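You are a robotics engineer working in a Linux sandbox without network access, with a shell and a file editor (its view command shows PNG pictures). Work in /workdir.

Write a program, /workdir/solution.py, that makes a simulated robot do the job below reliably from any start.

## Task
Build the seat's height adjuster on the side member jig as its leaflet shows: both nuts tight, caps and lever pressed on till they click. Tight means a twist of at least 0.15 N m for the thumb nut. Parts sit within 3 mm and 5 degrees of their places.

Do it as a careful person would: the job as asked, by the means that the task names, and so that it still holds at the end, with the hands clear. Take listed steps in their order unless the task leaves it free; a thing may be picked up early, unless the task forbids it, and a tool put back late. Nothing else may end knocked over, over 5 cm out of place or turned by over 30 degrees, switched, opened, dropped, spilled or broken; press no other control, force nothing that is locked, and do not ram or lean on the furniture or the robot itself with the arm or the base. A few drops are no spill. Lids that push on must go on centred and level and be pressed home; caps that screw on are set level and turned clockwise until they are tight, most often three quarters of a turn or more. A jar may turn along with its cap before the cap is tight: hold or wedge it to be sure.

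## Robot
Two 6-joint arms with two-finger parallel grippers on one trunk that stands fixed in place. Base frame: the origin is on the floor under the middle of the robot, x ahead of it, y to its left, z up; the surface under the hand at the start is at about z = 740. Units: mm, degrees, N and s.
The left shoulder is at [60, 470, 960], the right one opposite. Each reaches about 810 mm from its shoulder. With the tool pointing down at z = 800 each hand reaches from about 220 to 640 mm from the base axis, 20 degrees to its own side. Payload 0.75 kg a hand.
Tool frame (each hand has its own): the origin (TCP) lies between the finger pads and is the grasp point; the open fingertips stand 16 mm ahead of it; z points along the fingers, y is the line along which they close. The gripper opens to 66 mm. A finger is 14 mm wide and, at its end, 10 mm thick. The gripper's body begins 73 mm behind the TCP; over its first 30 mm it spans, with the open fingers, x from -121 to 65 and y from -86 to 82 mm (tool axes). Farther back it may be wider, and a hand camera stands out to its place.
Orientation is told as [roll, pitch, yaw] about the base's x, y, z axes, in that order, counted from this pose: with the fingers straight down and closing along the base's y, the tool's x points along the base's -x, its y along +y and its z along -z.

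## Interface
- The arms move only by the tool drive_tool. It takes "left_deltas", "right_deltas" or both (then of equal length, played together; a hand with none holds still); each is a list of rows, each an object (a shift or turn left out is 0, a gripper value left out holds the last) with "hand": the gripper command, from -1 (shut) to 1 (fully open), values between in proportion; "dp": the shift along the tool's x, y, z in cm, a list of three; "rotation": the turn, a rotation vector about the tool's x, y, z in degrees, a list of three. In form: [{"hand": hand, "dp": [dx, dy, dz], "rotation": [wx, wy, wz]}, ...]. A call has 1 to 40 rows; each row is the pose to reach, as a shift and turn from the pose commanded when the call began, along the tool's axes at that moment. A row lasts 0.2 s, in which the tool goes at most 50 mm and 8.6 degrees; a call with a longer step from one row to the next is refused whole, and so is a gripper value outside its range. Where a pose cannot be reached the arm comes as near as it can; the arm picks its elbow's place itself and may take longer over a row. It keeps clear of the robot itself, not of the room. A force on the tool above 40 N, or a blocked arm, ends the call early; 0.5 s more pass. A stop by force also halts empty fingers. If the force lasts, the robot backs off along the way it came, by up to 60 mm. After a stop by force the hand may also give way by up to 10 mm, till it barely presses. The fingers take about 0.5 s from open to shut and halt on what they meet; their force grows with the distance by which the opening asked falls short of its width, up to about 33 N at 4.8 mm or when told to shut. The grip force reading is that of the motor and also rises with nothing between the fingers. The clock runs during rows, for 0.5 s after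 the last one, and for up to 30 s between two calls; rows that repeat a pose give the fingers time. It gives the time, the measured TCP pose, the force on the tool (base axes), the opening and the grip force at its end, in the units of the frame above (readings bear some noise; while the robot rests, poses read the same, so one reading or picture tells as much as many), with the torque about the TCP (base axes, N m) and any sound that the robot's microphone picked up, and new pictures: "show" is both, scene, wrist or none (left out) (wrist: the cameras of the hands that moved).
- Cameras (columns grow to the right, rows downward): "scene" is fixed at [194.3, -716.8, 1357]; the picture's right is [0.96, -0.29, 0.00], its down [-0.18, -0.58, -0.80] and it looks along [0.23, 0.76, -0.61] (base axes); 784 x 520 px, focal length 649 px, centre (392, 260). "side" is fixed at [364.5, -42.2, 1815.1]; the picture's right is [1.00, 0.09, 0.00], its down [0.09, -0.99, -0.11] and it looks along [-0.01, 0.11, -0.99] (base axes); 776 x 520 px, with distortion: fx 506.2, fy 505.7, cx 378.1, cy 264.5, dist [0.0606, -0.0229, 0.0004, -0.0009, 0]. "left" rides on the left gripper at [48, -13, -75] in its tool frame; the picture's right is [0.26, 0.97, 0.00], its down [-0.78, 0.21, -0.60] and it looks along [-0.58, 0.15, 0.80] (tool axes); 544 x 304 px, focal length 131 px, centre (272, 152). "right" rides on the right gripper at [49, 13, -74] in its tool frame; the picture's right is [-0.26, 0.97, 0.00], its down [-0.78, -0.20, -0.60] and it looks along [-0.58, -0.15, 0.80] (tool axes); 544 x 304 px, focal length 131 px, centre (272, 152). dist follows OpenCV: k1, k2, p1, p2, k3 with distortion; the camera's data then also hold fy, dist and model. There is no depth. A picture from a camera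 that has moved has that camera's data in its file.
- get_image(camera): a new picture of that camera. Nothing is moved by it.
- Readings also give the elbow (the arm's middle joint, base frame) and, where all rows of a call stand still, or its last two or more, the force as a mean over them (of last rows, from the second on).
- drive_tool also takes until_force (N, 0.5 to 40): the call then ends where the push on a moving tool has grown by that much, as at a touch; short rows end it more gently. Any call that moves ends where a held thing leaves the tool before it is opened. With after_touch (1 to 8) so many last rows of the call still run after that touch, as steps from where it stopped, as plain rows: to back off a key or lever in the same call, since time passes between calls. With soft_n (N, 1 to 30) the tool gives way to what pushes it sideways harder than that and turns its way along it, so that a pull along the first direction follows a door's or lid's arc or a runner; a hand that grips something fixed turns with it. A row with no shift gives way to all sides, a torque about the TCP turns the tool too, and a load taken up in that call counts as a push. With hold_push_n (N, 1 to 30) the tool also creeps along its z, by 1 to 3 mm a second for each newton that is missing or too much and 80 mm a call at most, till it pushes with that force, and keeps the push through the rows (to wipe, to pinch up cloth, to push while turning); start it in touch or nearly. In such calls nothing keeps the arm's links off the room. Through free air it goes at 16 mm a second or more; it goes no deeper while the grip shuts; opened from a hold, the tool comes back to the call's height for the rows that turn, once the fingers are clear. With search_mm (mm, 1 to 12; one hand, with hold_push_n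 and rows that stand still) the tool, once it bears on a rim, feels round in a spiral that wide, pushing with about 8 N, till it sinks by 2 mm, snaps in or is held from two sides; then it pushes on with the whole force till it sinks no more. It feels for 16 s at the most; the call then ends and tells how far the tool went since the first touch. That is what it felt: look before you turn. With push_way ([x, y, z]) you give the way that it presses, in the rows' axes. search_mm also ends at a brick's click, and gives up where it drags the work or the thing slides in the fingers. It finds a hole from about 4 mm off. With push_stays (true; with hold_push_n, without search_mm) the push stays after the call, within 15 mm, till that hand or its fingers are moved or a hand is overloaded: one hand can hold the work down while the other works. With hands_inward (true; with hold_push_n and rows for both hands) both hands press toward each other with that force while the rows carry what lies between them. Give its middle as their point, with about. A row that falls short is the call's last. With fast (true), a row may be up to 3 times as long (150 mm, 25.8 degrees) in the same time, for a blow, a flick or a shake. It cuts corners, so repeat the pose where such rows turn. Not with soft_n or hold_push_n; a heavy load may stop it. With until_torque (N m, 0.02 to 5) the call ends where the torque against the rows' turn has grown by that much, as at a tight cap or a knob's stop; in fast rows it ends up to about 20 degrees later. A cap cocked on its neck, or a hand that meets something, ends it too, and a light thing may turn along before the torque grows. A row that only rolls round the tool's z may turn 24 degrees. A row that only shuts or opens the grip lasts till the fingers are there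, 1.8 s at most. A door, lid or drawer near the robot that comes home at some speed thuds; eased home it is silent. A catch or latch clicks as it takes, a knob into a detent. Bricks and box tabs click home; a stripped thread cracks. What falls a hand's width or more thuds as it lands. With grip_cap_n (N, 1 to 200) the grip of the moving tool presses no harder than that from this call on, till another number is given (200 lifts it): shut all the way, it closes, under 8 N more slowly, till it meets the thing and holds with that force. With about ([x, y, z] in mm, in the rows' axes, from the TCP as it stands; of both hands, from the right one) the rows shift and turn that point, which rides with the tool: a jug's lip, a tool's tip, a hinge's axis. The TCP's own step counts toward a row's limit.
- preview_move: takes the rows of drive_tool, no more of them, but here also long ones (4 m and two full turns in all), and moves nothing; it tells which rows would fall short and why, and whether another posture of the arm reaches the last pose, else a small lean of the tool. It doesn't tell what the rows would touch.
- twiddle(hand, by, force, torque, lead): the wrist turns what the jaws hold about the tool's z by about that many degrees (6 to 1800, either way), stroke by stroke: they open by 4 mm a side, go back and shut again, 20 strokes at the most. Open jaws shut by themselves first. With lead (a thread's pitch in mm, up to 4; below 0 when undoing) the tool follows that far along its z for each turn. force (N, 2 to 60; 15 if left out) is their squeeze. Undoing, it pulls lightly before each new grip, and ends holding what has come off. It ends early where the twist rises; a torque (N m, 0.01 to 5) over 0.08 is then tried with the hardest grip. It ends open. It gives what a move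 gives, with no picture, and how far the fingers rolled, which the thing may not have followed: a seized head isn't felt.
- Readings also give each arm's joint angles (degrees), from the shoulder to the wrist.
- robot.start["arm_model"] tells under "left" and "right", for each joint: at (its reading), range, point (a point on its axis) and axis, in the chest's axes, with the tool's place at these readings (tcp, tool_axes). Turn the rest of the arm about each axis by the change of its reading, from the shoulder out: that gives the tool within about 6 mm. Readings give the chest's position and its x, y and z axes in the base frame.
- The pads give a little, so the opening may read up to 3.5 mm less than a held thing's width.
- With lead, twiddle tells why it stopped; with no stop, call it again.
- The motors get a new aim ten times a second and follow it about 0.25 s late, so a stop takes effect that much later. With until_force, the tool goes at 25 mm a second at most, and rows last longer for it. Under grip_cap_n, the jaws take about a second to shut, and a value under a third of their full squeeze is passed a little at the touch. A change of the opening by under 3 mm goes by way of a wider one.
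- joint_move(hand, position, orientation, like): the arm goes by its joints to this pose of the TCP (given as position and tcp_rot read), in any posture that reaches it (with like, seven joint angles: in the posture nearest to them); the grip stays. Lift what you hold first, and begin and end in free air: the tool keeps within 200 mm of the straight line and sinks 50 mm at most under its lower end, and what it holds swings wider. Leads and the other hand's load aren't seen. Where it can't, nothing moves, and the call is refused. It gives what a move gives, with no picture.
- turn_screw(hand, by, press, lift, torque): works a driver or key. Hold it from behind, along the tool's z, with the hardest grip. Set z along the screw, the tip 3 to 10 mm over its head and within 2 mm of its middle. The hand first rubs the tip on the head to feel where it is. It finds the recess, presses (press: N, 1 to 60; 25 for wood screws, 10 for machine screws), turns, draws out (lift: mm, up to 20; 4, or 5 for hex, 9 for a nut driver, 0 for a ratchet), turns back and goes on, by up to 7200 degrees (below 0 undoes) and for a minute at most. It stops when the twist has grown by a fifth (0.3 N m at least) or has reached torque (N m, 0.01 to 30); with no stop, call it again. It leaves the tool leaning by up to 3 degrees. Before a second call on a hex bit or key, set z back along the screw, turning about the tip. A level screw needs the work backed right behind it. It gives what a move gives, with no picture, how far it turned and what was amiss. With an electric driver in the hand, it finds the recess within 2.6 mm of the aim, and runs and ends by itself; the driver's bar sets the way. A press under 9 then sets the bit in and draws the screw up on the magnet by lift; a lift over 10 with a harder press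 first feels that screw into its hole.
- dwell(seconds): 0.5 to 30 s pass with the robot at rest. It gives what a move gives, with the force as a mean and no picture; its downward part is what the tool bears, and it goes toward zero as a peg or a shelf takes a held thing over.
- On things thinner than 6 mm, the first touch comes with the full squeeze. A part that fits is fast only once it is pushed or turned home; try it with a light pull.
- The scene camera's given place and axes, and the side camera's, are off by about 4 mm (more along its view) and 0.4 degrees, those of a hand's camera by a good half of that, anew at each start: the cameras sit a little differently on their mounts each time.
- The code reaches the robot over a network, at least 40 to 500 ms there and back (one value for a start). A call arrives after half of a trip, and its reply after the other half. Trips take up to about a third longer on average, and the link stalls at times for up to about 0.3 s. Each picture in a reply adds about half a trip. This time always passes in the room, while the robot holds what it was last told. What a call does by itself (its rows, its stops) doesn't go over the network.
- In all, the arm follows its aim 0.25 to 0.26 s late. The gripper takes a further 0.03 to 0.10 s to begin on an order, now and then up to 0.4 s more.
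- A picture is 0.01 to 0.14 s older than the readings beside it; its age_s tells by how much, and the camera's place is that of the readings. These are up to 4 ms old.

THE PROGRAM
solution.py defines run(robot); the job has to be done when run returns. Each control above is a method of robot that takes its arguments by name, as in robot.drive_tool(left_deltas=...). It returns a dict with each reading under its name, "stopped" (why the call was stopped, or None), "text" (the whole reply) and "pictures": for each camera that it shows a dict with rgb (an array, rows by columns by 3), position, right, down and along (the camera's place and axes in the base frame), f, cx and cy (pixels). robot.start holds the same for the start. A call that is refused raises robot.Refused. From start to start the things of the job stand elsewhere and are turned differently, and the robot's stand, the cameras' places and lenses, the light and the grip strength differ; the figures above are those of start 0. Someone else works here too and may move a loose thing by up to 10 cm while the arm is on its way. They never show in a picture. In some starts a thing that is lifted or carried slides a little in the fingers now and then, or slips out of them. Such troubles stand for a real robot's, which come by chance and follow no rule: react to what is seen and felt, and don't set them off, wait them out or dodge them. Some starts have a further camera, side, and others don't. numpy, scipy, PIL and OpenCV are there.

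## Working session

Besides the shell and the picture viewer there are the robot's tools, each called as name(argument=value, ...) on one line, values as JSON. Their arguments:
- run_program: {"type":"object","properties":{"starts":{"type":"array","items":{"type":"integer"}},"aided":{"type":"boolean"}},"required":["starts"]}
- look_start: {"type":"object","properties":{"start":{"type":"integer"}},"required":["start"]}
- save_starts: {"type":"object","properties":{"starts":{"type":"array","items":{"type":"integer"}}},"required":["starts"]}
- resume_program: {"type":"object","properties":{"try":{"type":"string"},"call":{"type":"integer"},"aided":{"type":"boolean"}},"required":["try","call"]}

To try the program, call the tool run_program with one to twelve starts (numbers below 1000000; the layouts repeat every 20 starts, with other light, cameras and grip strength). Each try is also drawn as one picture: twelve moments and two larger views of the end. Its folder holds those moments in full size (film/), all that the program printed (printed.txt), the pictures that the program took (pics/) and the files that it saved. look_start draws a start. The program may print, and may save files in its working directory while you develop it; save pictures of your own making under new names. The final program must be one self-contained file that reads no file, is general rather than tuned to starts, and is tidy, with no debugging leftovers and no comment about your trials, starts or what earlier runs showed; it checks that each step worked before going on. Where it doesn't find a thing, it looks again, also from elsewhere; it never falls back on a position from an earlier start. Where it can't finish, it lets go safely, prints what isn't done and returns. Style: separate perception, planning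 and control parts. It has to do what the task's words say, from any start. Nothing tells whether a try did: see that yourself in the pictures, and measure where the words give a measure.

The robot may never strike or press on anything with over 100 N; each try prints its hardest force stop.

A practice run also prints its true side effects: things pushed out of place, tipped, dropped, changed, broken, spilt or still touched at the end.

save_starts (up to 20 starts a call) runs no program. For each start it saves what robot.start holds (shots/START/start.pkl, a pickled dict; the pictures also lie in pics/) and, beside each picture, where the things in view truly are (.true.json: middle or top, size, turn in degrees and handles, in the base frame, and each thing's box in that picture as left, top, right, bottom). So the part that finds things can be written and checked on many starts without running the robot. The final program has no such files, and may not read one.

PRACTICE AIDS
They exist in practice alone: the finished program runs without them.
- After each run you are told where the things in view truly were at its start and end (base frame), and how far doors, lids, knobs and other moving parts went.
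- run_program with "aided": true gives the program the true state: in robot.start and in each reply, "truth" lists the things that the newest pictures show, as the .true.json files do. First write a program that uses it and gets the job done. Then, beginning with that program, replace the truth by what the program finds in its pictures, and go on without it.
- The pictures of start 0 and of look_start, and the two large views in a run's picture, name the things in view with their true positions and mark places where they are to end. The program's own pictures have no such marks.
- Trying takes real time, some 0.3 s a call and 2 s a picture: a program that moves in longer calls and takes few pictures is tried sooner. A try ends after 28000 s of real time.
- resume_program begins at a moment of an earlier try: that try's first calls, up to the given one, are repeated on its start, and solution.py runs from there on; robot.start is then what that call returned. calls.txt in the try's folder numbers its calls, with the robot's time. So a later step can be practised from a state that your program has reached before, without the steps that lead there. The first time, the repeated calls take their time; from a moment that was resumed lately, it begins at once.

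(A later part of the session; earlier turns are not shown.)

```bash
cd /workdir && cat src/s4_plan.py src/s5_control.py
```

```text
# ======================================================================================
# Planning
# ======================================================================================

LONGEST_SPAN = 598.0
TRAVEL_Z = 832.0


def hand_pose(x, y, z, yaw=0.0, tilt=0.0):
    """The tool pointing down, turned by yaw, with its fingers tilted away from its camera."""
    return pose((x, y, z), turn((0, 0, yaw)) @ turn((0, -tilt, 0)) @ TOOL_DOWN)


def within_reach(kinematics, tool):
    """The pose, drawn toward the shoulder at its height as far as needed."""
    wrist = kinematics.wrist(tool)
    excess = np.hypot(*wrist[:2]) - np.sqrt((LONGEST_SPAN + 2) ** 2 - wrist[2] ** 2)
    return pose(np.r_[-max(0, excess) * unit(wrist[:2]), 0]) @ tool


def sweep(kinematics, start, goal, pace):
    """Joints from one posture to another; the wrist goes straight and a load stays level."""
    first, last = kinematics.tool(start), kinematics.tool(goal)
    change = last[:3, :3] @ first[:3, :3].T
    rough = (goal - start) @ (1, 0, 0, 0, 0, -1)
    spin = rough + wrapped(np.arctan2(change[1, 0] - change[0, 1], change[0, 0] + change[1, 1]) - rough)
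    rest = twist_between(level_pose(0, 0, 0, spin) @ first, last)[3:]
    turning = max(abs(goal - start)[3:].max(), abs(spin) + np.linalg.norm(rest))
    effort = max(np.linalg.norm(last[:3, 3] - first[:3, 3]) / pace, turning / (6 * DEG))
    count = int(1.5 + 1.2 * effort)
    path = []
    for time in np.arange(1, count) / count:
        share = time - 0.5 * np.sin(2 * np.pi * time) / (2 * np.pi)
        axes = turn((0, 0, share * spin)) @ first[:3, :3] @ turn(share * rest)
        wrist = (1 - share) * kinematics.wrist(first) + share * kinematics.wrist(last)
        path.append(kinematics.joints(
            pose(kinematics.shoulder + wrist + kinematics.hand * axes[:, 2], axes)))
    return path + [goal]


def strain(kinematics, tools):
    """How awkward poses are for an arm; infinite where it can't take them."""
    span = np.linalg.norm(kinematics.wrist(tools), axis=-1)
    _, _, elbow, forearm, pitch, roll = np.moveaxis(kinematics.joints(tools), -1, 0) / DEG
    possible = ((span < LONGEST_SPAN) & (elbow < 145) & (abs(forearm) < 70)
                & (pitch > 28) & (pitch < 118) & (abs(roll) < 155))
    cost = (np.maximum(span - 535, 0) / 28) ** 2 + (forearm / 60) ** 2 + (roll / 200) ** 2
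    return np.where(possible, cost, np.inf)


def hand_points(gap):
    """Points on the fingers at an opening, and on the gripper's body, in the tool's frame."""
    sections = ((FINGERTIP_Z, -2, 8, 3), (13, -5, 9, 7), (6, -7, 11, 10), (-5, -10, 13, 13),
                (-20, -15, 16, 18), (-38, -22, 28, 42))
    fingers = [(x, sign * (gap / 2 + y), z) for z, back, front, thickness in sections
               for x in np.linspace(back, front, 3) for y in (0, thickness / 2, thickness)
               for sign in (1, -1)]
    body = [(x, y, -71) for x in (-27, 25) for y in np.linspace(-86, 86, 7)]
    body += [(x, y, -73) for x in (-121, -95, -60, 45, 65) for y in (-32, 0, 32)]
    return np.array(fingers), np.array(body)


class Terrain:
    """How high things stand above the table, for keeping the hand clear of them.

    What was never seen as table is taken to rise away from the robot as the leaflet does.
    """
    PAD_TOP, SLOPE, SLIVER = 4.5, 2.0, 10.0
    STAND_EDGE, STAND_TOP = 188.0, 100.0

    def __init__(self, scene, without=None):
        self.scene = scene
        self.table, pad = scene.ground(scene.loose)
        self.heights = np.where(pad & ~self.table, self.PAD_TOP, 0).astype(np.float32)
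        for shape, at in scene.things(without):
            own = shape.height_at(scene.local(at))
            self.heights = np.maximum(self.heights, (own + at[2, 3] - TABLE_Z) * (own > 0))
        known = self.table | (self.heights > 0)
        known = cv2.morphologyEx(known.astype(np.uint8), cv2.MORPH_CLOSE, np.ones((5, 5))) > 0
        columns = np.arange(known.shape[1])
        last_known = np.maximum.accumulate(np.where(known, columns, -1), axis=1)
        depth = (columns - last_known) * (last_known >= 0) * scene.CELL
        self.heights = np.maximum(self.heights, self.SLOPE * depth * (depth > self.SLIVER))
        self.heights[scene.places[..., 0] < self.STAND_EDGE] = self.STAND_TOP
        self.grown = {margin: self.dilated(self.heights, margin) for margin in (2, 6, 16)}

    def dilated(self, heights, margin):
        size = 2 * round(margin / self.scene.CELL) + 1
        return cv2.dilate(heights.astype(np.float32),
                          cv2.getStructuringElement(cv2.MORPH_ELLIPSE, (size, size)))

    def at(self, grid, points):
        cells = np.round((points[..., :2] - self.scene.places[0, 0]) / self.scene.CELL).astype(int)
        return grid[cells[..., 1].clip(0, grid.shape[0] - 1), cells[..., 0].clip(0, grid.shape[1] - 1)]

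    def crowding(self, tools, gap):
        """A cost for coming near things with the hand; infinite where it would touch them."""
        cost = 0.0
        for points, margins in zip(hand_points(gap), ((2, 6), (6, 16))):
            places = points @ np.swapaxes(tools[..., :3, :3], -1, -2) + tools[..., None, :3, 3]
            for margin, price in zip(margins, (np.inf, 1.5)):
                room = places[..., 2] - TABLE_Z - self.at(self.grown[margin], places)
                cost = cost + np.where(room.min(-1) < 0, price, 0)
        return cost

    def resting_places(self, kind):
        """Poses between the arms at which a part can be put down: on the table or on the jig."""
        shape = kind.shape
        grid = np.mgrid[-140:140:4, -140:140:4].reshape(2, -1).T
        footprint = np.c_[grid, 0 * grid[:, 0]][shape.height_at(grid) > 0]
        spots = np.mgrid[250:560:15, -270:271:15].reshape(2, -1).T
        ledges = [(x, y, 0) for x in (-65, 0, 15, 30, 45, 60) for y in range(-105, 125, 15)]
        ledges = carry(self.scene.calibration.jig, ledges)[:, :2]
        edge = self.dilated(~self.table & (self.heights == 0), 30) > 0
        places = []
        for yaw in np.arange(0, kind.period or 0.1, 15 * DEG):
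            at = level_pose(0, 0, 0, yaw) @ level_pose(*-shape.middle, 0)
            under = carry(at, footprint)[:, :2] + spots[:, None]
            free = (self.at(self.grown[16], under) == 0).all(1) & ~self.at(edge, under).any(1)
            places += [level_pose(*spot, TABLE_Z) @ at for spot in spots[free]]
            under = carry(at, footprint)[:, :2] + ledges[:, None]
            borne = (abs(self.at(self.heights, under) - MEMBER_TOP) < 0.5).mean(1)
            free = self.at(self.grown[6], under).max(1) < MEMBER_TOP + 0.5
            places += [level_pose(*spot, TABLE_Z + MEMBER_TOP) @ at
                       for spot in ledges[free & (borne > (0.8 if kind.period else 0.99))]]
        return np.array(places).reshape(-1, 4, 4)


@dataclass
class Leg:
    """One pick and place. The hand's pose is given in the part's frame at either end."""
    cost: float
    side: str = ""
    width: float = 0.0
    picking: np.ndarray = None
    placing: np.ndarray = None
    spin: np.ndarray = None     # how the part is turned on its target
    rest: np.ndarray = None     # where it is put down for another grasp, if it must be


class Planner:
    """Chooses how to take one part to its seat, by way of a resting place if need be."""
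    TILTS = np.array([0, 3, 6, 9, 12, 18, 24, 30, 35, 40, 44, -8, -16, -24]) * DEG
    PICK_PLAY, PLACE_PLAY, REGRASP = 15.0, 8.0, 4.0

    def __init__(self, kinematics, scene, part):
        self.kinematics, self.part, self.terrain = kinematics, part, Terrain(scene, part)
        kind = part.kind
        grasps = [(self.hand(x, height, yaw, tilt), width,
                   (tilt / (kind.tilt * DEG)) ** 2 + 0.1 * height + 0.03 * abs(x - kind.balance))
                  for x, height, yaw, width in kind.grips for tilt in self.TILTS]
        self.hands, self.widths, self.prices = map(np.array, zip(*grasps))
        self.spins = np.array([level_pose(0, 0, 0, yaw) for yaw in
                               np.arange(0, 2 * np.pi - 0.01, kind.period or 15 * DEG)])
        self.ways, self.way_prices = self.spins, np.zeros(len(self.spins))
        if kind.period:
            rolls = np.array([0, 4, -4, 8, -8, 12, -12] if part.pose[2, 3] > TABLE_Z + 5 else [0])
            self.ways = np.array([pose(axes=turn((roll * DEG, 0, 0))) for roll in rolls])
            self.way_prices = abs(rolls) * 0.5

    @staticmethod
    def hand(x, height, yaw, tilt):
        """The hand that pinches at x with the lower corner of its fingertips at that height."""
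        pinch = 1.0 + 3.0 * max(tilt, 0) / (30 * DEG)
        dip = max((7.8 - pinch) * np.sin(tilt), (-1.8 - pinch) * np.sin(tilt))
        return hand_pose(x, 0, height + dip, yaw, tilt) @ pose((-pinch, 0, -FINGERTIP_Z))

    def costs(self, side, at, ways, rise, play=None):
        """The cost of each grasp, taken each way round, at poses of the part.

        With the fingers' play given, nearness to other things is counted too.
        """
        tools = at[..., None, None, :, :] @ ways[:, None] @ self.hands
        arm = self.kinematics[side]
        cost = np.maximum(strain(arm, tools), strain(arm, raised(tools, rise))) + self.prices / 2
        if play is not None:
            for width in set(self.widths):
                chosen = np.isfinite(cost) & (self.widths == width)
                cost[chosen] += self.terrain.crowding(tools[chosen], min(width + play, 66))
        return cost

    def leg(self, start, ways, way_prices, goal, rise):
        legs = []
        for side in SIDES:
            picks = self.costs(side, start, ways, 15, self.PICK_PLAY) + way_prices[:, None]
            places = self.costs(side, goal, self.spins, rise, self.PLACE_PLAY)
            totals = picks.min(0) + places.min(0)
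            best = totals.argmin()
            hand = self.hands[best]
            legs.append(Leg(totals[best], side, self.widths[best],
                            ways[picks[:, best].argmin()] @ hand, hand,
                            self.spins[places[:, best].argmin()]))
        return min(legs, key=lambda leg: leg.cost)

    def first_leg(self, goal, rise):
        """The next leg toward a goal that is entered from `rise` above it."""
        best = self.leg(self.part.pose, self.ways, self.way_prices, goal, rise)
        if best.cost > self.REGRASP + 1:
            best = min(best, self.by_resting_place(goal, rise, best.cost), key=lambda leg: leg.cost)
        if not np.isfinite(best.cost):
            raise Trouble(f"no grasp takes the {self.part.kind.name} to its place")
        return best

    def by_resting_place(self, goal, rise, limit):
        rests = self.terrain.resting_places(self.part.kind)
        there, onward = np.full((2, len(rests)), np.inf)
        for side in SIDES:
            picks = self.costs(side, self.part.pose, self.ways, 15, self.PICK_PLAY)
            picks = (picks + self.way_prices[:, None]).min(0)
            places = self.costs(side, goal, self.spins, rise, self.PLACE_PLAY).min(0)
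            for first in range(0, len(rests), 500):
                batch = slice(first, first + 500)
                between = self.costs(side, rests[batch], self.spins, 15).min(1)
                there[batch] = np.minimum(there[batch], (picks + between).min(1))
                onward[batch] = np.minimum(onward[batch], (places + between).min(1))
        best, bounds = Leg(np.inf), there + onward + self.REGRASP
        for index in np.argsort(bounds)[:150]:
            if bounds[index] >= min(limit, best.cost):
                break
            leg = self.leg(self.part.pose, self.ways, self.way_prices, rests[index], 15)
            after = self.leg(rests[index], self.spins, np.zeros(len(self.spins)), goal, rise)
            leg.cost, leg.rest = leg.cost + after.cost + self.REGRASP, rests[index]
            best = min(best, leg, key=lambda leg: leg.cost)
        return best


# ======================================================================================
# Control
# ======================================================================================

class Rig:
    """The robot, its latest readings and what is known of its errors."""

    def __init__(self, robot):
        self.robot, self.reply, self.sounds = robot, robot.start, ""
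        kinematics = {side: Kinematics(robot.start, side) for side in SIDES}
        self.calibration = Calibration(robot.start, kinematics)
        self.arms = {side: Arm(self, side, kinematics[side]) for side in SIDES}

    def call(self, control, **arguments):
        self.reply = getattr(self.robot, control)(**arguments)
        self.sounds += str(self.reply.get("heard", ""))
        return self.reply

    def use(self, side):
        """Gives one arm the room over the table."""
        for arm in self.arms.values():
            if arm.side != side and not arm.parked:
                arm.park()
        self.arms[side].parked = False
        return self.arms[side]


class Arm:
    """Moves one soft arm.

    Friction lets a joint rest anywhere in a band round its aim, so an aim lies ahead of its
    goal by half that band. `command` is the pose last commanded, or None where the robot has
    changed it.
    """
    ROW_SHIFT, ROW_TURN, MOST_ROWS = 45.0, 8.0 * DEG, 40

    def __init__(self, rig, side, kinematics):
        self.rig, self.side, self.kinematics = rig, side, kinematics
        self.calibration = rig.calibration
        self.sign = 1 if side == "left" else -1
        self.command, self.parked = None, False

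    # ---- readings

    @property
    def joints(self):
        return self.kinematics.joints(read_pose(self.rig.reply, self.side))

    @property
    def tool(self):
        return self.calibration.tool(self.side, self.joints)

    @property
    def gap(self):
        return self.rig.reply[self.side + "_finger_gap"]

    @property
    def force(self):
        return np.array(self.rig.reply[self.side + "_wrist_force"])

    @property
    def twist(self):
        """The torque against a clockwise roll of the tool, in N m."""
        return -self.tool[:3, 2] @ self.rig.reply[self.side + "_ft_torque"]

    def look(self):
        picture = self.rig.robot.get_image(camera=self.side)["pictures"][self.side]
        view = View(picture, self.side, self.joints, self.gap)
        mount = self.calibration.mount(self.side)
        view.cover_fingers(mount)
        view.camera = self.tool @ mount
        return view

    # ---- friction

    def aim(self, joints, lean):
        """The aim under which the arm rests at these joints, leaning from -1 to 1 in each band."""
        load = self.kinematics.leverage(joints)[0]
        droop = np.array([0, 0.2 - 1.65 * load, -0.35, 0, 0, 0])
        band = np.array([0.16, 0.45 + 0.75 * load, 0.4, 0.12, 0.16, 0.19])
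        return joints + (droop + lean * band) * DEG

    @property
    def lean(self):
        if self.command is None:
            return np.zeros(6)
        middle = self.aim(self.joints, 0)
        return (self.kinematics.joints(self.command) - middle) / (self.aim(self.joints, 1) - middle)

    # ---- commands

    @staticmethod
    def row(twist=np.zeros(6), gap=None):
        row = {"dp": (twist[:3] / 10).tolist(), "rotation": (twist[3:] / DEG).tolist()}
        if gap is not None:
            row["hand"] = float(np.clip(gap / 33 - 1, -1, 1))
        return row

    def drive(self, rows, **options):
        reply = self.rig.call("drive_tool", **{self.side + "_deltas": rows}, **options)
        if reply["stopped"] or "hold_push_n" in options or "out of reach" in reply["text"]:
            self.command = None
        return reply

    def send(self, aims, gap=None, **options):
        """Plays a list of joint aims; tells why it was stopped, if it was."""
        known = self.command is not None
        before = self.command if known else self.kinematics.tool(self.aim(self.joints, 0))
        poses, last = [], before
        for aim in aims:
            step = twist_between(last, self.kinematics.tool(aim))
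            count = int(1 + max(np.linalg.norm(step[:3]) / self.ROW_SHIFT,
                                np.linalg.norm(step[3:]) / self.ROW_TURN))
            poses += [twisted(last, step * (k + 1) / count) for k in range(count)]
            last = poses[-1]
        for first in range(0, len(poses), self.MOST_ROWS):
            batch = poses[first:first + self.MOST_ROWS]
            rows = [self.row(twist_between(before, at), gap) for at in batch]
            stopped = self.drive(rows, **options)["stopped"]
            if stopped:
                return stopped
            before = batch[-1]
        self.command = last if known and self.command is not None else None
        return None

    def set_command(self, aim):
        """Commands a pose outright, so that the command is known again. For free air."""
        tool = self.kinematics.tool(aim)
        angles = Rotation.from_matrix(tool[:3, :3] @ TOOL_DOWN).as_euler("xyz", degrees=True)
        reply = self.rig.call("joint_move", hand=self.side, position=tool[:3, 3].tolist(),
                              orientation=angles.tolist(),
                              like=list(self.rig.reply[self.side + "_joint angles"]))
        self.command = None if reply["stopped"] else tool

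    def aims_along(self, path):
        aims, lean, last = [], self.lean.clip(-1, 1), self.joints
        for joints in path:
            lean = np.clip(lean + (joints - last) / (0.1 * DEG), -1, 1)
            aims.append(self.aim(joints, lean))
            last = joints
        return aims + aims[-1:]

    def move(self, *tools, gap=None, pace=36.0):
        """Goes through these true poses in free air, easing in and out of each."""
        path = [self.joints]
        for tool in tools:
            path += sweep(self.kinematics, path[-1], self.calibration.readings(self.side, tool), pace)
        aims = self.aims_along(path[1:])
        stopped = self.send(aims, gap)
        if stopped:
            raise Trouble(f"the {self.side} arm was stopped: {stopped}")
        if self.command is None:
            self.set_command(aims[-1])

    def aloft(self, tool, depth=0.0):
        """The pose at travelling height, with a load that hangs so far below the fingertips."""
        tips = carry(tool, (3, 0, FINGERTIP_Z))[2]
        return within_reach(self.kinematics, raised(tool, max(0, TRAVEL_Z + depth - tips)))

    def park(self):
        self.move(self.aloft(self.tool), hand_pose(350, 480 * self.sign, 950))
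        self.parked = True

    def approach(self, tool, points, across, along, rise=7.0):
        """Comes down to a pose, again if need be, until these points of the tool are close enough."""
        offset = np.zeros(3)
        for attempt in range(7):
            goal = pose(offset) @ tool
            self.move(within_reach(self.kinematics, raised(goal, rise)), goal, pace=7)
            misses = carry(tool, points) - carry(self.tool, points)
            miss, slack = misses.mean(0), 1 + 0.12 * attempt
            note('   approach', attempt, miss, np.linalg.norm(misses[:, :2], axis=1).max())
            if (np.linalg.norm(misses[:, :2], axis=1).max() < across * slack
                    and abs(miss[2]) < along * slack):
                return
            offset = np.clip(offset + 0.35 * miss, -4, 4)

    def lower(self, depth):
        """Goes on straight down; a joint that is under way keeps the lead of its aim."""
        start, lean = self.joints, self.lean
        step = self.calibration.readings(self.side, raised(self.tool, -depth)) - start
        way = np.sign(step) * (abs(step) > 0.1 * DEG)
        lean = np.where(way == 0, lean, way * np.clip(way * lean, 0.7, 1.5))
        shares = np.linspace(0, 1, 2 + int(depth / 4))[1:]
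        self.send([self.aim(start + share * step, lean) for share in (*shares, 1)])

    def push(self, force, rows=3, **options):
        """Presses straight down for a while."""
        way = (self.tool[2, :3] * -1).tolist()
        return self.drive([self.row()] * rows, hold_push_n=force, push_way=way, **options)

    def grip(self, gap, **options):
        self.drive([self.row(gap=gap)], **options)

    def roll_to(self, angle, step=22 * DEG, **options):
        """Turns the last joint alone; tells why it was stopped, if it was."""
        way = angle - self.joints[5]
        shares = np.linspace(0, 1, 2 + int(abs(way) / step))[1:]
        if self.command is not None:
            self.command = twisted(self.command, np.eye(6)[5] * way)
        return self.drive([self.row(np.eye(6)[5] * way * share) for share in shares],
                          **options)["stopped"]

    def turn_about(self, point, angle):
        """Turns the hand about the upright through a point, pressing down as it does now."""
        start, lean = self.tool, self.lean
        turns = [pose(point) @ level_pose(0, 0, 0, angle * share) @ pose(-point) @ start
                 for share in np.linspace(0, 1, 2 + int(abs(angle) / (6 * DEG)))[1:]]
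        path = [self.calibration.readings(self.side, tool) for tool in turns]
        aims = np.array(self.aims_along(path))
        aims[:, 1] = [self.aim(joints, lean)[1] for joints in path + path[-1:]]
        return self.send(aims)
```

```bash
cd /workdir && cat src/s6_survey.py src/s7_hand.py src/s8_job.py dev.py x7.py build.py
```

```text
class Surveyor:
    """Takes the hand cameras round to calibrate the arms and to find the parts."""
    JIG_VIEWS = ((10, 60, 900, -20, 0), (-30, -20, 870, -75, 0), (-10, 40, 860, -50, 20),
                 (20, 60, 850, 50, 0))
    TABLE_VIEWS = ((330, 90, 930, 0), (330, 300, 930, 0), (530, 300, 940, 0), (520, 110, 930, 12))

    def __init__(self, rig, scene):
        self.rig, self.scene, self.calibration = rig, scene, rig.calibration

    def sight_jig(self, view, first=False):
        """Adds what a view shows of the jig to the calibration."""
        expected, covariance = self.calibration.expect(view.side, view.joints)
        if first:
            fit = first_jig_fit(view, expected, covariance)
        else:
            into = inverse(view.camera)
            others = [(shape, into @ at) for shape, at in self.scene.things()[1:]]
            fit = view.fit(JIG, expected, covariance, (8, 6, 4, 3, 2, 1.5), others)
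        good = fit.agreement > 0.7 and fit.seen > 100
        if good:
            self.calibration.add(view.side, view.joints, fit)
            view.camera = (self.calibration.tool(view.side, view.joints)
                           @ self.calibration.mount(view.side))
        return good

    def sight_fingers(self, view):
        expected, covariance = self.calibration.expect(view.side)
        fingers = Fingers(view.gap)
        fits = [view.fit(fingers, expected, covariance, (6, 4, 3, 2, 1.5),
                         first=twisted(expected, np.array([x, y, 0, 0, 0, 0.0])))
                for x in (0, -3, 3) for y in (0, -3, 3)]
        fit = max(fits, key=lambda each: each.agreement)
        if fit.agreement > 0.8:
            self.calibration.add(view.side, None, fit)
        return fit.agreement > 0.8

    def calibrate(self, arm):
        """Finds the jig with one arm and looks at it from several sides."""
        for x, y, z in ((420, 70, 950), (380, -30, 970), (400, 170, 970), (440, 20, 1000)):
            arm.move(within_reach(arm.kinematics, hand_pose(x, y * arm.sign, z, 15 * DEG * arm.sign)),
                     gap=66)
            view = arm.look()
            if self.sight_jig(view, first=True):
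                break
        else:
            raise Trouble("the jig was not found")
        views = [view]
        for x, y, z, yaw, tilt in self.JIG_VIEWS:
            jig_x, jig_y, _ = self.calibration.jig[:3, 3]
            arm.move(within_reach(arm.kinematics, hand_pose(
                jig_x + x, jig_y + y * arm.sign, z, yaw * DEG * arm.sign, tilt * DEG)))
            views.append(arm.look())
            self.sight_jig(views[-1])
        if not sum(self.sight_fingers(view) for view in views[:3]):
            raise Trouble(f"the {arm.side} fingers were not recognised")
        return views

    def scan(self, arm, shift=(0, 0), yaw=0.0):
        """Looks over the arm's half of the table."""
        views, jig_y = [], self.calibration.jig[1, 3]
        for x, y, z, tilt in self.TABLE_VIEWS:
            arm.move(within_reach(arm.kinematics, hand_pose(
                x + shift[0], jig_y + (y + shift[1]) * arm.sign, z, yaw * arm.sign, tilt * DEG)),
                gap=66)
            views.append(arm.look())
            if abs(y) < 200:
                self.sight_jig(views[-1])
        return views

    def survey(self):
        views = []
        for side in SIDES:
            arm = self.rig.use(side)
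            views += self.calibrate(arm) + self.scan(arm)
        for view in views:
            view.camera = (self.calibration.tool(view.side, view.joints)
                           @ self.calibration.mount(view.side))
            self.scene.update(view)


class Mislaid(Trouble):
    """A part is not where it was taken to be."""


@dataclass
class Load:
    """A part in a hand; `held` is its pose in the tool's frame."""
    arm: Arm
    part: Part
    leg: Leg
    held: np.ndarray

    @property
    def pose(self):
        return self.arm.tool @ self.held

    def height_over(self, goal):
        return self.pose[2, 3] - goal[2, 3]

    def tool_for(self, goal, height=0.0):
        return raised(goal, height) @ inverse(self.held)


class Handler:
    """Picks parts up and sets them down, watching them with the hand's camera."""
    PINCH = np.array([1, 0, FINGERTIP_Z])

    def __init__(self, rig, scene, surveyor):
        self.rig, self.scene, self.surveyor = rig, scene, surveyor

    def find(self, arm, part):
        """Takes a look from above; gives the part as it is known then."""
        view = arm.look()
        self.scene.update(view)
        alike = [each for each in self.scene.loose if each.kind is part.kind]
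        found = min(alike, key=lambda each: np.linalg.norm(each.middle - part.middle), default=None)
        if found is None or np.linalg.norm(found.middle - part.middle) > 8:
            raise Mislaid(f"the {part.kind.name} has moved")
        if abs(wrapped(yaw_of(found.pose) - yaw_of(part.pose))) > 90 * DEG:
            found.pose = found.pose @ level_pose(0, 0, 0, part.kind.period)
        found.loosen((2, 2, 0.3), (0.1, 0.1, 2))
        self.confirm(found, view)
        return found

    def confirm(self, part, view):
        if not self.scene.track(part, view):
            self.scene.loose.remove(part)
            raise Mislaid(f"the {part.kind.name} is not where it was")

    def pick(self, part, leg):
        """Grips a part."""
        arm, hand = self.rig.use(leg.side), leg.picking
        opening = min(66, leg.width + Planner.PICK_PLAY)
        tool = part.pose @ hand
        overhead = pose(-30 * unit(tool[:3, 0] * (1, 1, 0))) @ tool
        arm.move(arm.aloft(arm.tool), arm.aloft(overhead), gap=66)
        part = self.find(arm, part)
        above = part.kind.shape.top - carry(hand, self.PINCH)[2] + 8
        arm.move(raised(part.pose @ hand, above + 12), raised(part.pose @ hand, above), gap=opening)
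        self.confirm(part, arm.look())
        arm.approach(part.pose @ hand, [self.PINCH], 1.5, 1.0)
        arm.grip(0)
        if abs(arm.gap + 1.5 - leg.width) > 3.5:
            note('GAP', arm.gap)
        closing = arm.tool[:3, 1]
        miss = (carry(arm.tool, self.PINCH) - carry(part.pose @ hand, self.PINCH)) @ closing
        part.pose = pose(miss * closing * (1, 1, 0)) @ part.pose
        part.turn_by(hand @ inverse(leg.placing))
        part.loosen((0.6, 0.6, 0.2), 1.5)
        self.confirm(part, arm.look())
        self.scene.vacate(part)
        return Load(arm, part, leg, inverse(arm.tool) @ part.pose)

    def watch(self, load):
        """Sees how a part lies in the hand; gives the view."""
        view, part = load.arm.look(), load.part
        part.pose = load.pose
        part.loosen(0.3, 1.5)
        if not self.scene.track(part, view):
            raise Mislaid(f"the {part.kind.name} slipped")
        load.held = inverse(load.arm.tool) @ part.pose
        return view

    def carry_over(self, load, goal, height):
        """Takes the load up, across and down to a height above its goal."""
        arm, hover = load.arm, load.tool_for(goal, height)
        depth = carry(arm.tool, self.PINCH)[2] - load.pose[2, 3]
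        lifted = within_reach(arm.kinematics, raised(arm.tool, 20))
        arm.move(lifted, arm.aloft(arm.tool, depth), arm.aloft(raised(hover, 10), depth), hover)

    def jig_as_seen(self, view, part):
        """The jig's pose for the arm in the posture of this view."""
        calibration, into = self.rig.calibration, inverse(view.camera)
        others = [(shape, into @ at) for shape, at in self.scene.things()[1:]]
        expected, covariance = calibration.expect(view.side, view.joints)
        fit = view.fit(JIG, expected, 4 * covariance, (4, 3, 2, 1.5),
                       others + [(part.kind.shape, into @ part.pose)])
        note('   jig', fit.seen, fit.agreement, (view.camera @ fit.pose - calibration.jig)[:3, 3])
        return view.camera @ fit.pose if fit.agreement > 0.6 else calibration.jig

    def let_go(self, load):
        load.arm.grip(min(66, load.leg.width + Planner.PLACE_PLAY))

    def withdraw(self, arm, part):
        arm.move(within_reach(arm.kinematics, raised(arm.tool, part.kind.shape.top + 12)), pace=15)

    def put_down(self, load):
        arm, part, goal = load.arm, load.part, load.leg.rest @ load.leg.spin
        self.carry_over(load, goal, 12)
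        self.watch(load)
        arm.move(load.tool_for(goal, 3), pace=8)
        arm.lower(load.height_over(goal) + 1)
        place = load.pose
        self.let_go(load)
        self.withdraw(arm, part)
        part.pose = level_pose(*place[:2, 3], goal[2, 3], yaw_of(place) * (part.kind.period > 0))
        part.doubt, part.weight = np.zeros((6, 6)), 1.0
        part.loosen((2, 2, 0.6), (0.1, 0.1, 3))
        self.scene.loose.append(part)

    def line_up(self, load, seat, height, tolerance):
        """Brings the load's holes just over their pins; gives the seat's pose as seen."""
        place = self.jig_as_seen(self.watch(load), load.part) @ seat.pose
        goal = place @ load.leg.spin
        miss = twist_between(goal, load.pose)
        note('miss', miss[:3], miss[3:] / DEG, 'held', load.held[:3, 3])
        if not seat.kind.period:
            goal = goal @ level_pose(0, 0, 0, miss[5])
        load.arm.approach(load.tool_for(goal, height + 2.5), carry(load.held, seat.kind.holes),
                          tolerance, 1.8)
        note('entry', (load.pose - goal)[:3, 3])
        return goal

    def thread(self, load, seat):
        """Lowers a part over its pins until it rests; gives the seat's pose as seen."""
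        arm = load.arm
        self.carry_over(load, self.rig.calibration.jig @ seat.pose @ load.leg.spin, seat.clear + 9)
        if seat.clear > seat.entry:
            self.line_up(load, seat, seat.clear, 1.5)
        goal = self.line_up(load, seat, seat.entry, 0.8)
        self.rig.sounds = ""
        arm.lower(load.height_over(goal) - max(seat.entry - 6, seat.rest - 1.5))
        note('in', (load.pose - goal)[:3, 3], arm.force)
        if load.height_over(goal) > max(seat.entry - 2.5, (seat.entry + seat.rest) / 2):
            r = arm.push(10, search_mm=4)
            note('SEARCH', (load.pose - goal)[:3, 3], arm.force, r['t'], extra(r))
        if load.height_over(goal) > seat.rest + 1:
            arm.lower(load.height_over(goal) - seat.rest + 1.5)
        note('down', (load.pose - goal)[:3, 3], arm.force, extra(self.rig.reply))
        return goal

    def press(self, load, goal):
        """Presses a part home, harder and harder until it clicks."""
        for force in (10, 16, 22):
            if self.rig.sounds:
                return
            r = load.arm.push(force)
            note('push', force, (load.pose - goal)[:3, 3], load.arm.force, extra(r))

    def screw(self, load, goal):
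        arm = load.arm
        say = lambda *a: note(*a, (load.pose - goal)[:3, 3], 'roll', arm.joints[5] / DEG, 'F', arm.force, 'tw', arm.twist, 'gap', arm.gap, self.rig.reply['t'], extra(self.rig.reply))
        for k in range(3):
            if k:
                self.let_go(load)
            say('back', arm.turn_about(goal[:3, 3], (80 if k else 40) * DEG))
            arm.grip(0)
            say('fore', arm.turn_about(goal[:3, 3], -80 * DEG))
        self.let_go(load)
        say('back', arm.turn_about(goal[:3, 3], 40 * DEG))
        stops = 0
        for k in range(8):
            self.let_go(load)
            stopped = arm.roll_to(-150 * DEG)
            say('return')
            if stopped:
                break
            arm.look()
            arm.grip(0)
            say('shut')
            stopped = arm.roll_to(150 * DEG, (8 if stops else 20) * DEG, until_torque=0.25)
            say('stroke')
            stops += bool(stopped)
            if stops == 2:
                break


# ======================================================================================
# The job
# ======================================================================================

@dataclass
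class Seat:
    """Where a part belongs in the jig's frame, and from how far above it is put there."""
    kind: Kind
    name: str
    pose: np.ndarray
    clear: float            # its foot is above the pins here
    entry: float = None     # the close fit begins here
    rest: float = 0.0       # it lies here before it is pressed or screwed home
    pressed: bool = False

    def __post_init__(self):
        self.entry = self.entry or self.clear


def link_seat(kind, name, first, second):
    (x, y), (dx, dy) = np.add(first, second) / 2, np.subtract(second, first)
    return Seat(kind, name, level_pose(x, y, MEMBER_TOP + 2.3, np.arctan2(dy, dx)), 17.7, 7.7)


PINS = {"rear pivot": REAR_PIN, "front pivot": FRONT_PIN,
        "rear rail pin": REAR_RAIL_PIN, "front rail pin": FRONT_RAIL_PIN}
SHAFT = (30, -18)
BUSH_SEATS = [Seat(BUSH, f"bush on the {name}", level_pose(*PINS[name], MEMBER_TOP), 20)
              for name in ("rear pivot", "front pivot")]
LINK_SEATS = [link_seat(TOOTHED_LINK, "toothed link", REAR_PIN, REAR_RAIL_PIN),
              link_seat(FRONT_LINK, "front link", FRONT_PIN, FRONT_RAIL_PIN)]
CAP_SEATS = [Seat(CAP, f"cap on the {name}", level_pose(*pin, MEMBER_TOP + 10), 10, pressed=True)
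             for name, pin in PINS.items()]
RATCHET_SEAT = Seat(RATCHET, "ratchet unit", level_pose(*SHAFT, MEMBER_TOP), 40)
NUT_SEATS = [Seat(NUT, f"nut on the {name} stud", level_pose(*stud, MEMBER_TOP + 29), 11, rest=8)
             for name, stud in zip(("far", "near"), STUDS)]
LEVER_SEAT = Seat(LEVER, "lever", level_pose(*SHAFT, MEMBER_TOP + 29, np.pi / 2), 12, pressed=True)
HUB_SEAT = Seat(HUB_CAP, "hub cap", level_pose(*SHAFT, MEMBER_TOP + 40), 5, pressed=True)
SEATS = [*BUSH_SEATS, *LINK_SEATS, *CAP_SEATS, RATCHET_SEAT, *NUT_SEATS, LEVER_SEAT, HUB_SEAT]


class Job:
    def __init__(self, robot):
        self.rig = Rig(robot)
        self.scene = Scene(self.rig.calibration)
        self.surveyor = Surveyor(self.rig, self.scene)
        self.handler = Handler(self.rig, self.scene, self.surveyor)

    def bring(self, seat):
        """Takes a part to its seat, and keeps hold of it there."""
        calibration = self.rig.calibration
        for _ in range(3):
            goal = calibration.jig @ seat.pose
            loose = [part for part in self.scene.loose if part.kind is seat.kind]
            part = min(loose, key=lambda each: np.linalg.norm(each.middle - goal[:3, 3]))
            leg = Planner(calibration.kinematics, self.scene, part).first_leg(goal, seat.clear + 5)
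            note(seat.name, leg.side, 'cost', leg.cost, 'tilt', np.arccos(-leg.picking[2, 2]) / DEG, leg.rest is not None)
            load = self.handler.pick(part, leg)
            if leg.rest is None:
                return load, self.handler.thread(load, seat)
            self.handler.put_down(load)
# ---- development hooks
import pickle as _pickle, time as _time
LOG=[];_T0=_time.time()
def note(*a):
    with open('notes.txt','a') as f: print(len(LOG),*[np.round(x,2) if isinstance(x,(np.ndarray,float,np.floating)) else x for x in a],file=f)
np.set_printoptions(precision=2,suppress=True,linewidth=200)
_call=Rig.call;NCALL=[0]
def _logged(self,control,**k):
    r=_call(self,control,**k);NCALL[0]+=1
    LOG.append(dict(kind='call',n=NCALL[0],control=control,args=k,reply={a:b for a,b in r.items() if a not in('pictures',)}));return r
Rig.call=_logged
_look=Arm.look
def _looked(self):
    v=_look(self);NCALL[0]+=1;v.index=len(LOG)
    LOG.append(dict(kind='view',n=NCALL[0],side=self.side,picture=dict(rgb=v.rgb,f=v.focal,cx=v.centre[0]+.5,cy=v.centre[1]+.5),joints=v.joints,gap=v.gap,camera=v.camera,values=self.calibration.values.copy()));return v
Arm.look=_looked
def save(rig):
    st=dict(rig.robot.start);st['pictures']={k:{a:b for a,b in p.items() if a!='rgb'} for k,p in st.get('pictures',{}).items()}
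    _pickle.dump(dict(log=LOG,start=st,values=rig.calibration.values,sightings=rig.calibration.sightings),open('log.pkl','wb'));note('wall',_time.time()-_T0,'t',rig.reply['t'])
_track=Scene.track
def _tracked(self,part,view,*a):
    p0=part.pose.copy();t=Part(part.kind,p0,1,part.doubt.copy());t.loosen(.3,.1);ag,sh,at,_=t.fit(view,self.things(part),*a);ok=_track(self,part,view,*a);d=twist_between(p0,at)
    LOG[view.index].setdefault('parts',[]).append((KINDS.index(part.kind),inverse(view.camera)@at))
    note('  track',view.index,part.kind.name,ok,ag,sh,d[:3],d[3:]/DEG,'z',at[2,3]-TABLE_Z,'gap',view.gap);return ok
Scene.track=_tracked
import base64 as _b64,zlib as _zl
def checkpoint(job,tag):
    C=job.rig.calibration;S=job.scene;pp=lambda L:[(KINDS.index(p.kind),p.pose,p.weight,p.doubt) for p in L]
    st=dict(call=NCALL[0],start={k:v for k,v in START[0].items() if k!='pictures'},mounts=C.mounts,values=C.values,cov=C.covariance,sightings=C.sightings,loose=pp(S.loose),mounted=pp(S.mounted),table=np.packbits(S.table),pad=np.packbits(S.pad),arms={h:(a.command,a.parked) for h,a in job.rig.arms.items()})
    open(f'ck_{tag}.txt','w').write(_b64.b64encode(_zl.compress(_pickle.dumps(st))).decode());note('CHECKPOINT',tag,'call',NCALL[0])
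START=[None]
class _Resumed:
    def __init__(s,robot,start): s._r=robot;s.start=start
    def __getattr__(s,k): return getattr(s._r,k)
def make_job(robot):
    if 'STATE' not in globals(): START[0]=robot.start;return Job(robot)
    st=_pickle.loads(_zl.decompress(_b64.b64decode(STATE)));s0=START[0]=st['start']
    s0['pictures']={h:dict(zip(('right','down','along'),(read_pose(s0,h)[:3,:3]@st['mounts'][h][:3,:3]).T)) for h in SIDES}
    job=Job(_Resumed(robot,s0));job.rig.reply=robot.start if 'left_position' in robot.start else robot.dwell(seconds=.5)
    C=job.rig.calibration;S=job.scene;C.values,C.covariance,C.sightings=st['values'],st['cov'],st['sightings'];NCALL[0]=st['call']
    S.loose,S.mounted=[[Part(KINDS[k],*r) for k,*r in st[n]] for n in('loose','mounted')]
    S.table,S.pad=[np.pad(u:=np.unpackbits(st[n]).reshape(S.table.shape[0],-1)>0,((0,0),(S.table.shape[1]-u.shape[1],0))) for n in('table','pad')]
    for h,a in job.rig.arms.items(): a.command,a.parked=st['arms'][h]
    return job
def extra(r): return [l for l in r['text'].split('\n') if not l.startswith(('t:','left_','right_','chest','left joints','right joints'))]
def run(robot):
    job=make_job(robot);H=job.handler
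    try:
        if 'STATE' not in globals(): job.surveyor.survey()
        for k in (8,9,10,11,12):
            seat=SEATS[k];checkpoint(job,k)
            load,goal=job.bring(seat);part=load.part
            if seat.pressed: H.press(load,goal)
            if seat.kind is NUT: H.screw(load,goal)
            else: H.watch(load);note('seated',(part.pose-goal)[:3,3])
            H.let_go(load);H.withdraw(load.arm,part);part.pose=goal;part.loosen((1,1,2),2)
            job.scene.track(part,load.arm.look());job.scene.mounted.append(part)
    finally: save(job.rig)
import sys,glob
def core(upto='9'): return ''.join(open(f).read() for f in sorted(glob.glob('/workdir/src/s*.py')) if f.split('/')[-1][1]<=upto)
if __name__=='__main__':
    open('/workdir/core.py','w').write(core())
    open('/workdir/solution.py','w').write(core()+''.join('\n\n'+(f'STATE="{open(f).read()}"' if f.endswith('.txt') else open(f).read()) for f in sys.argv[1:]))
```

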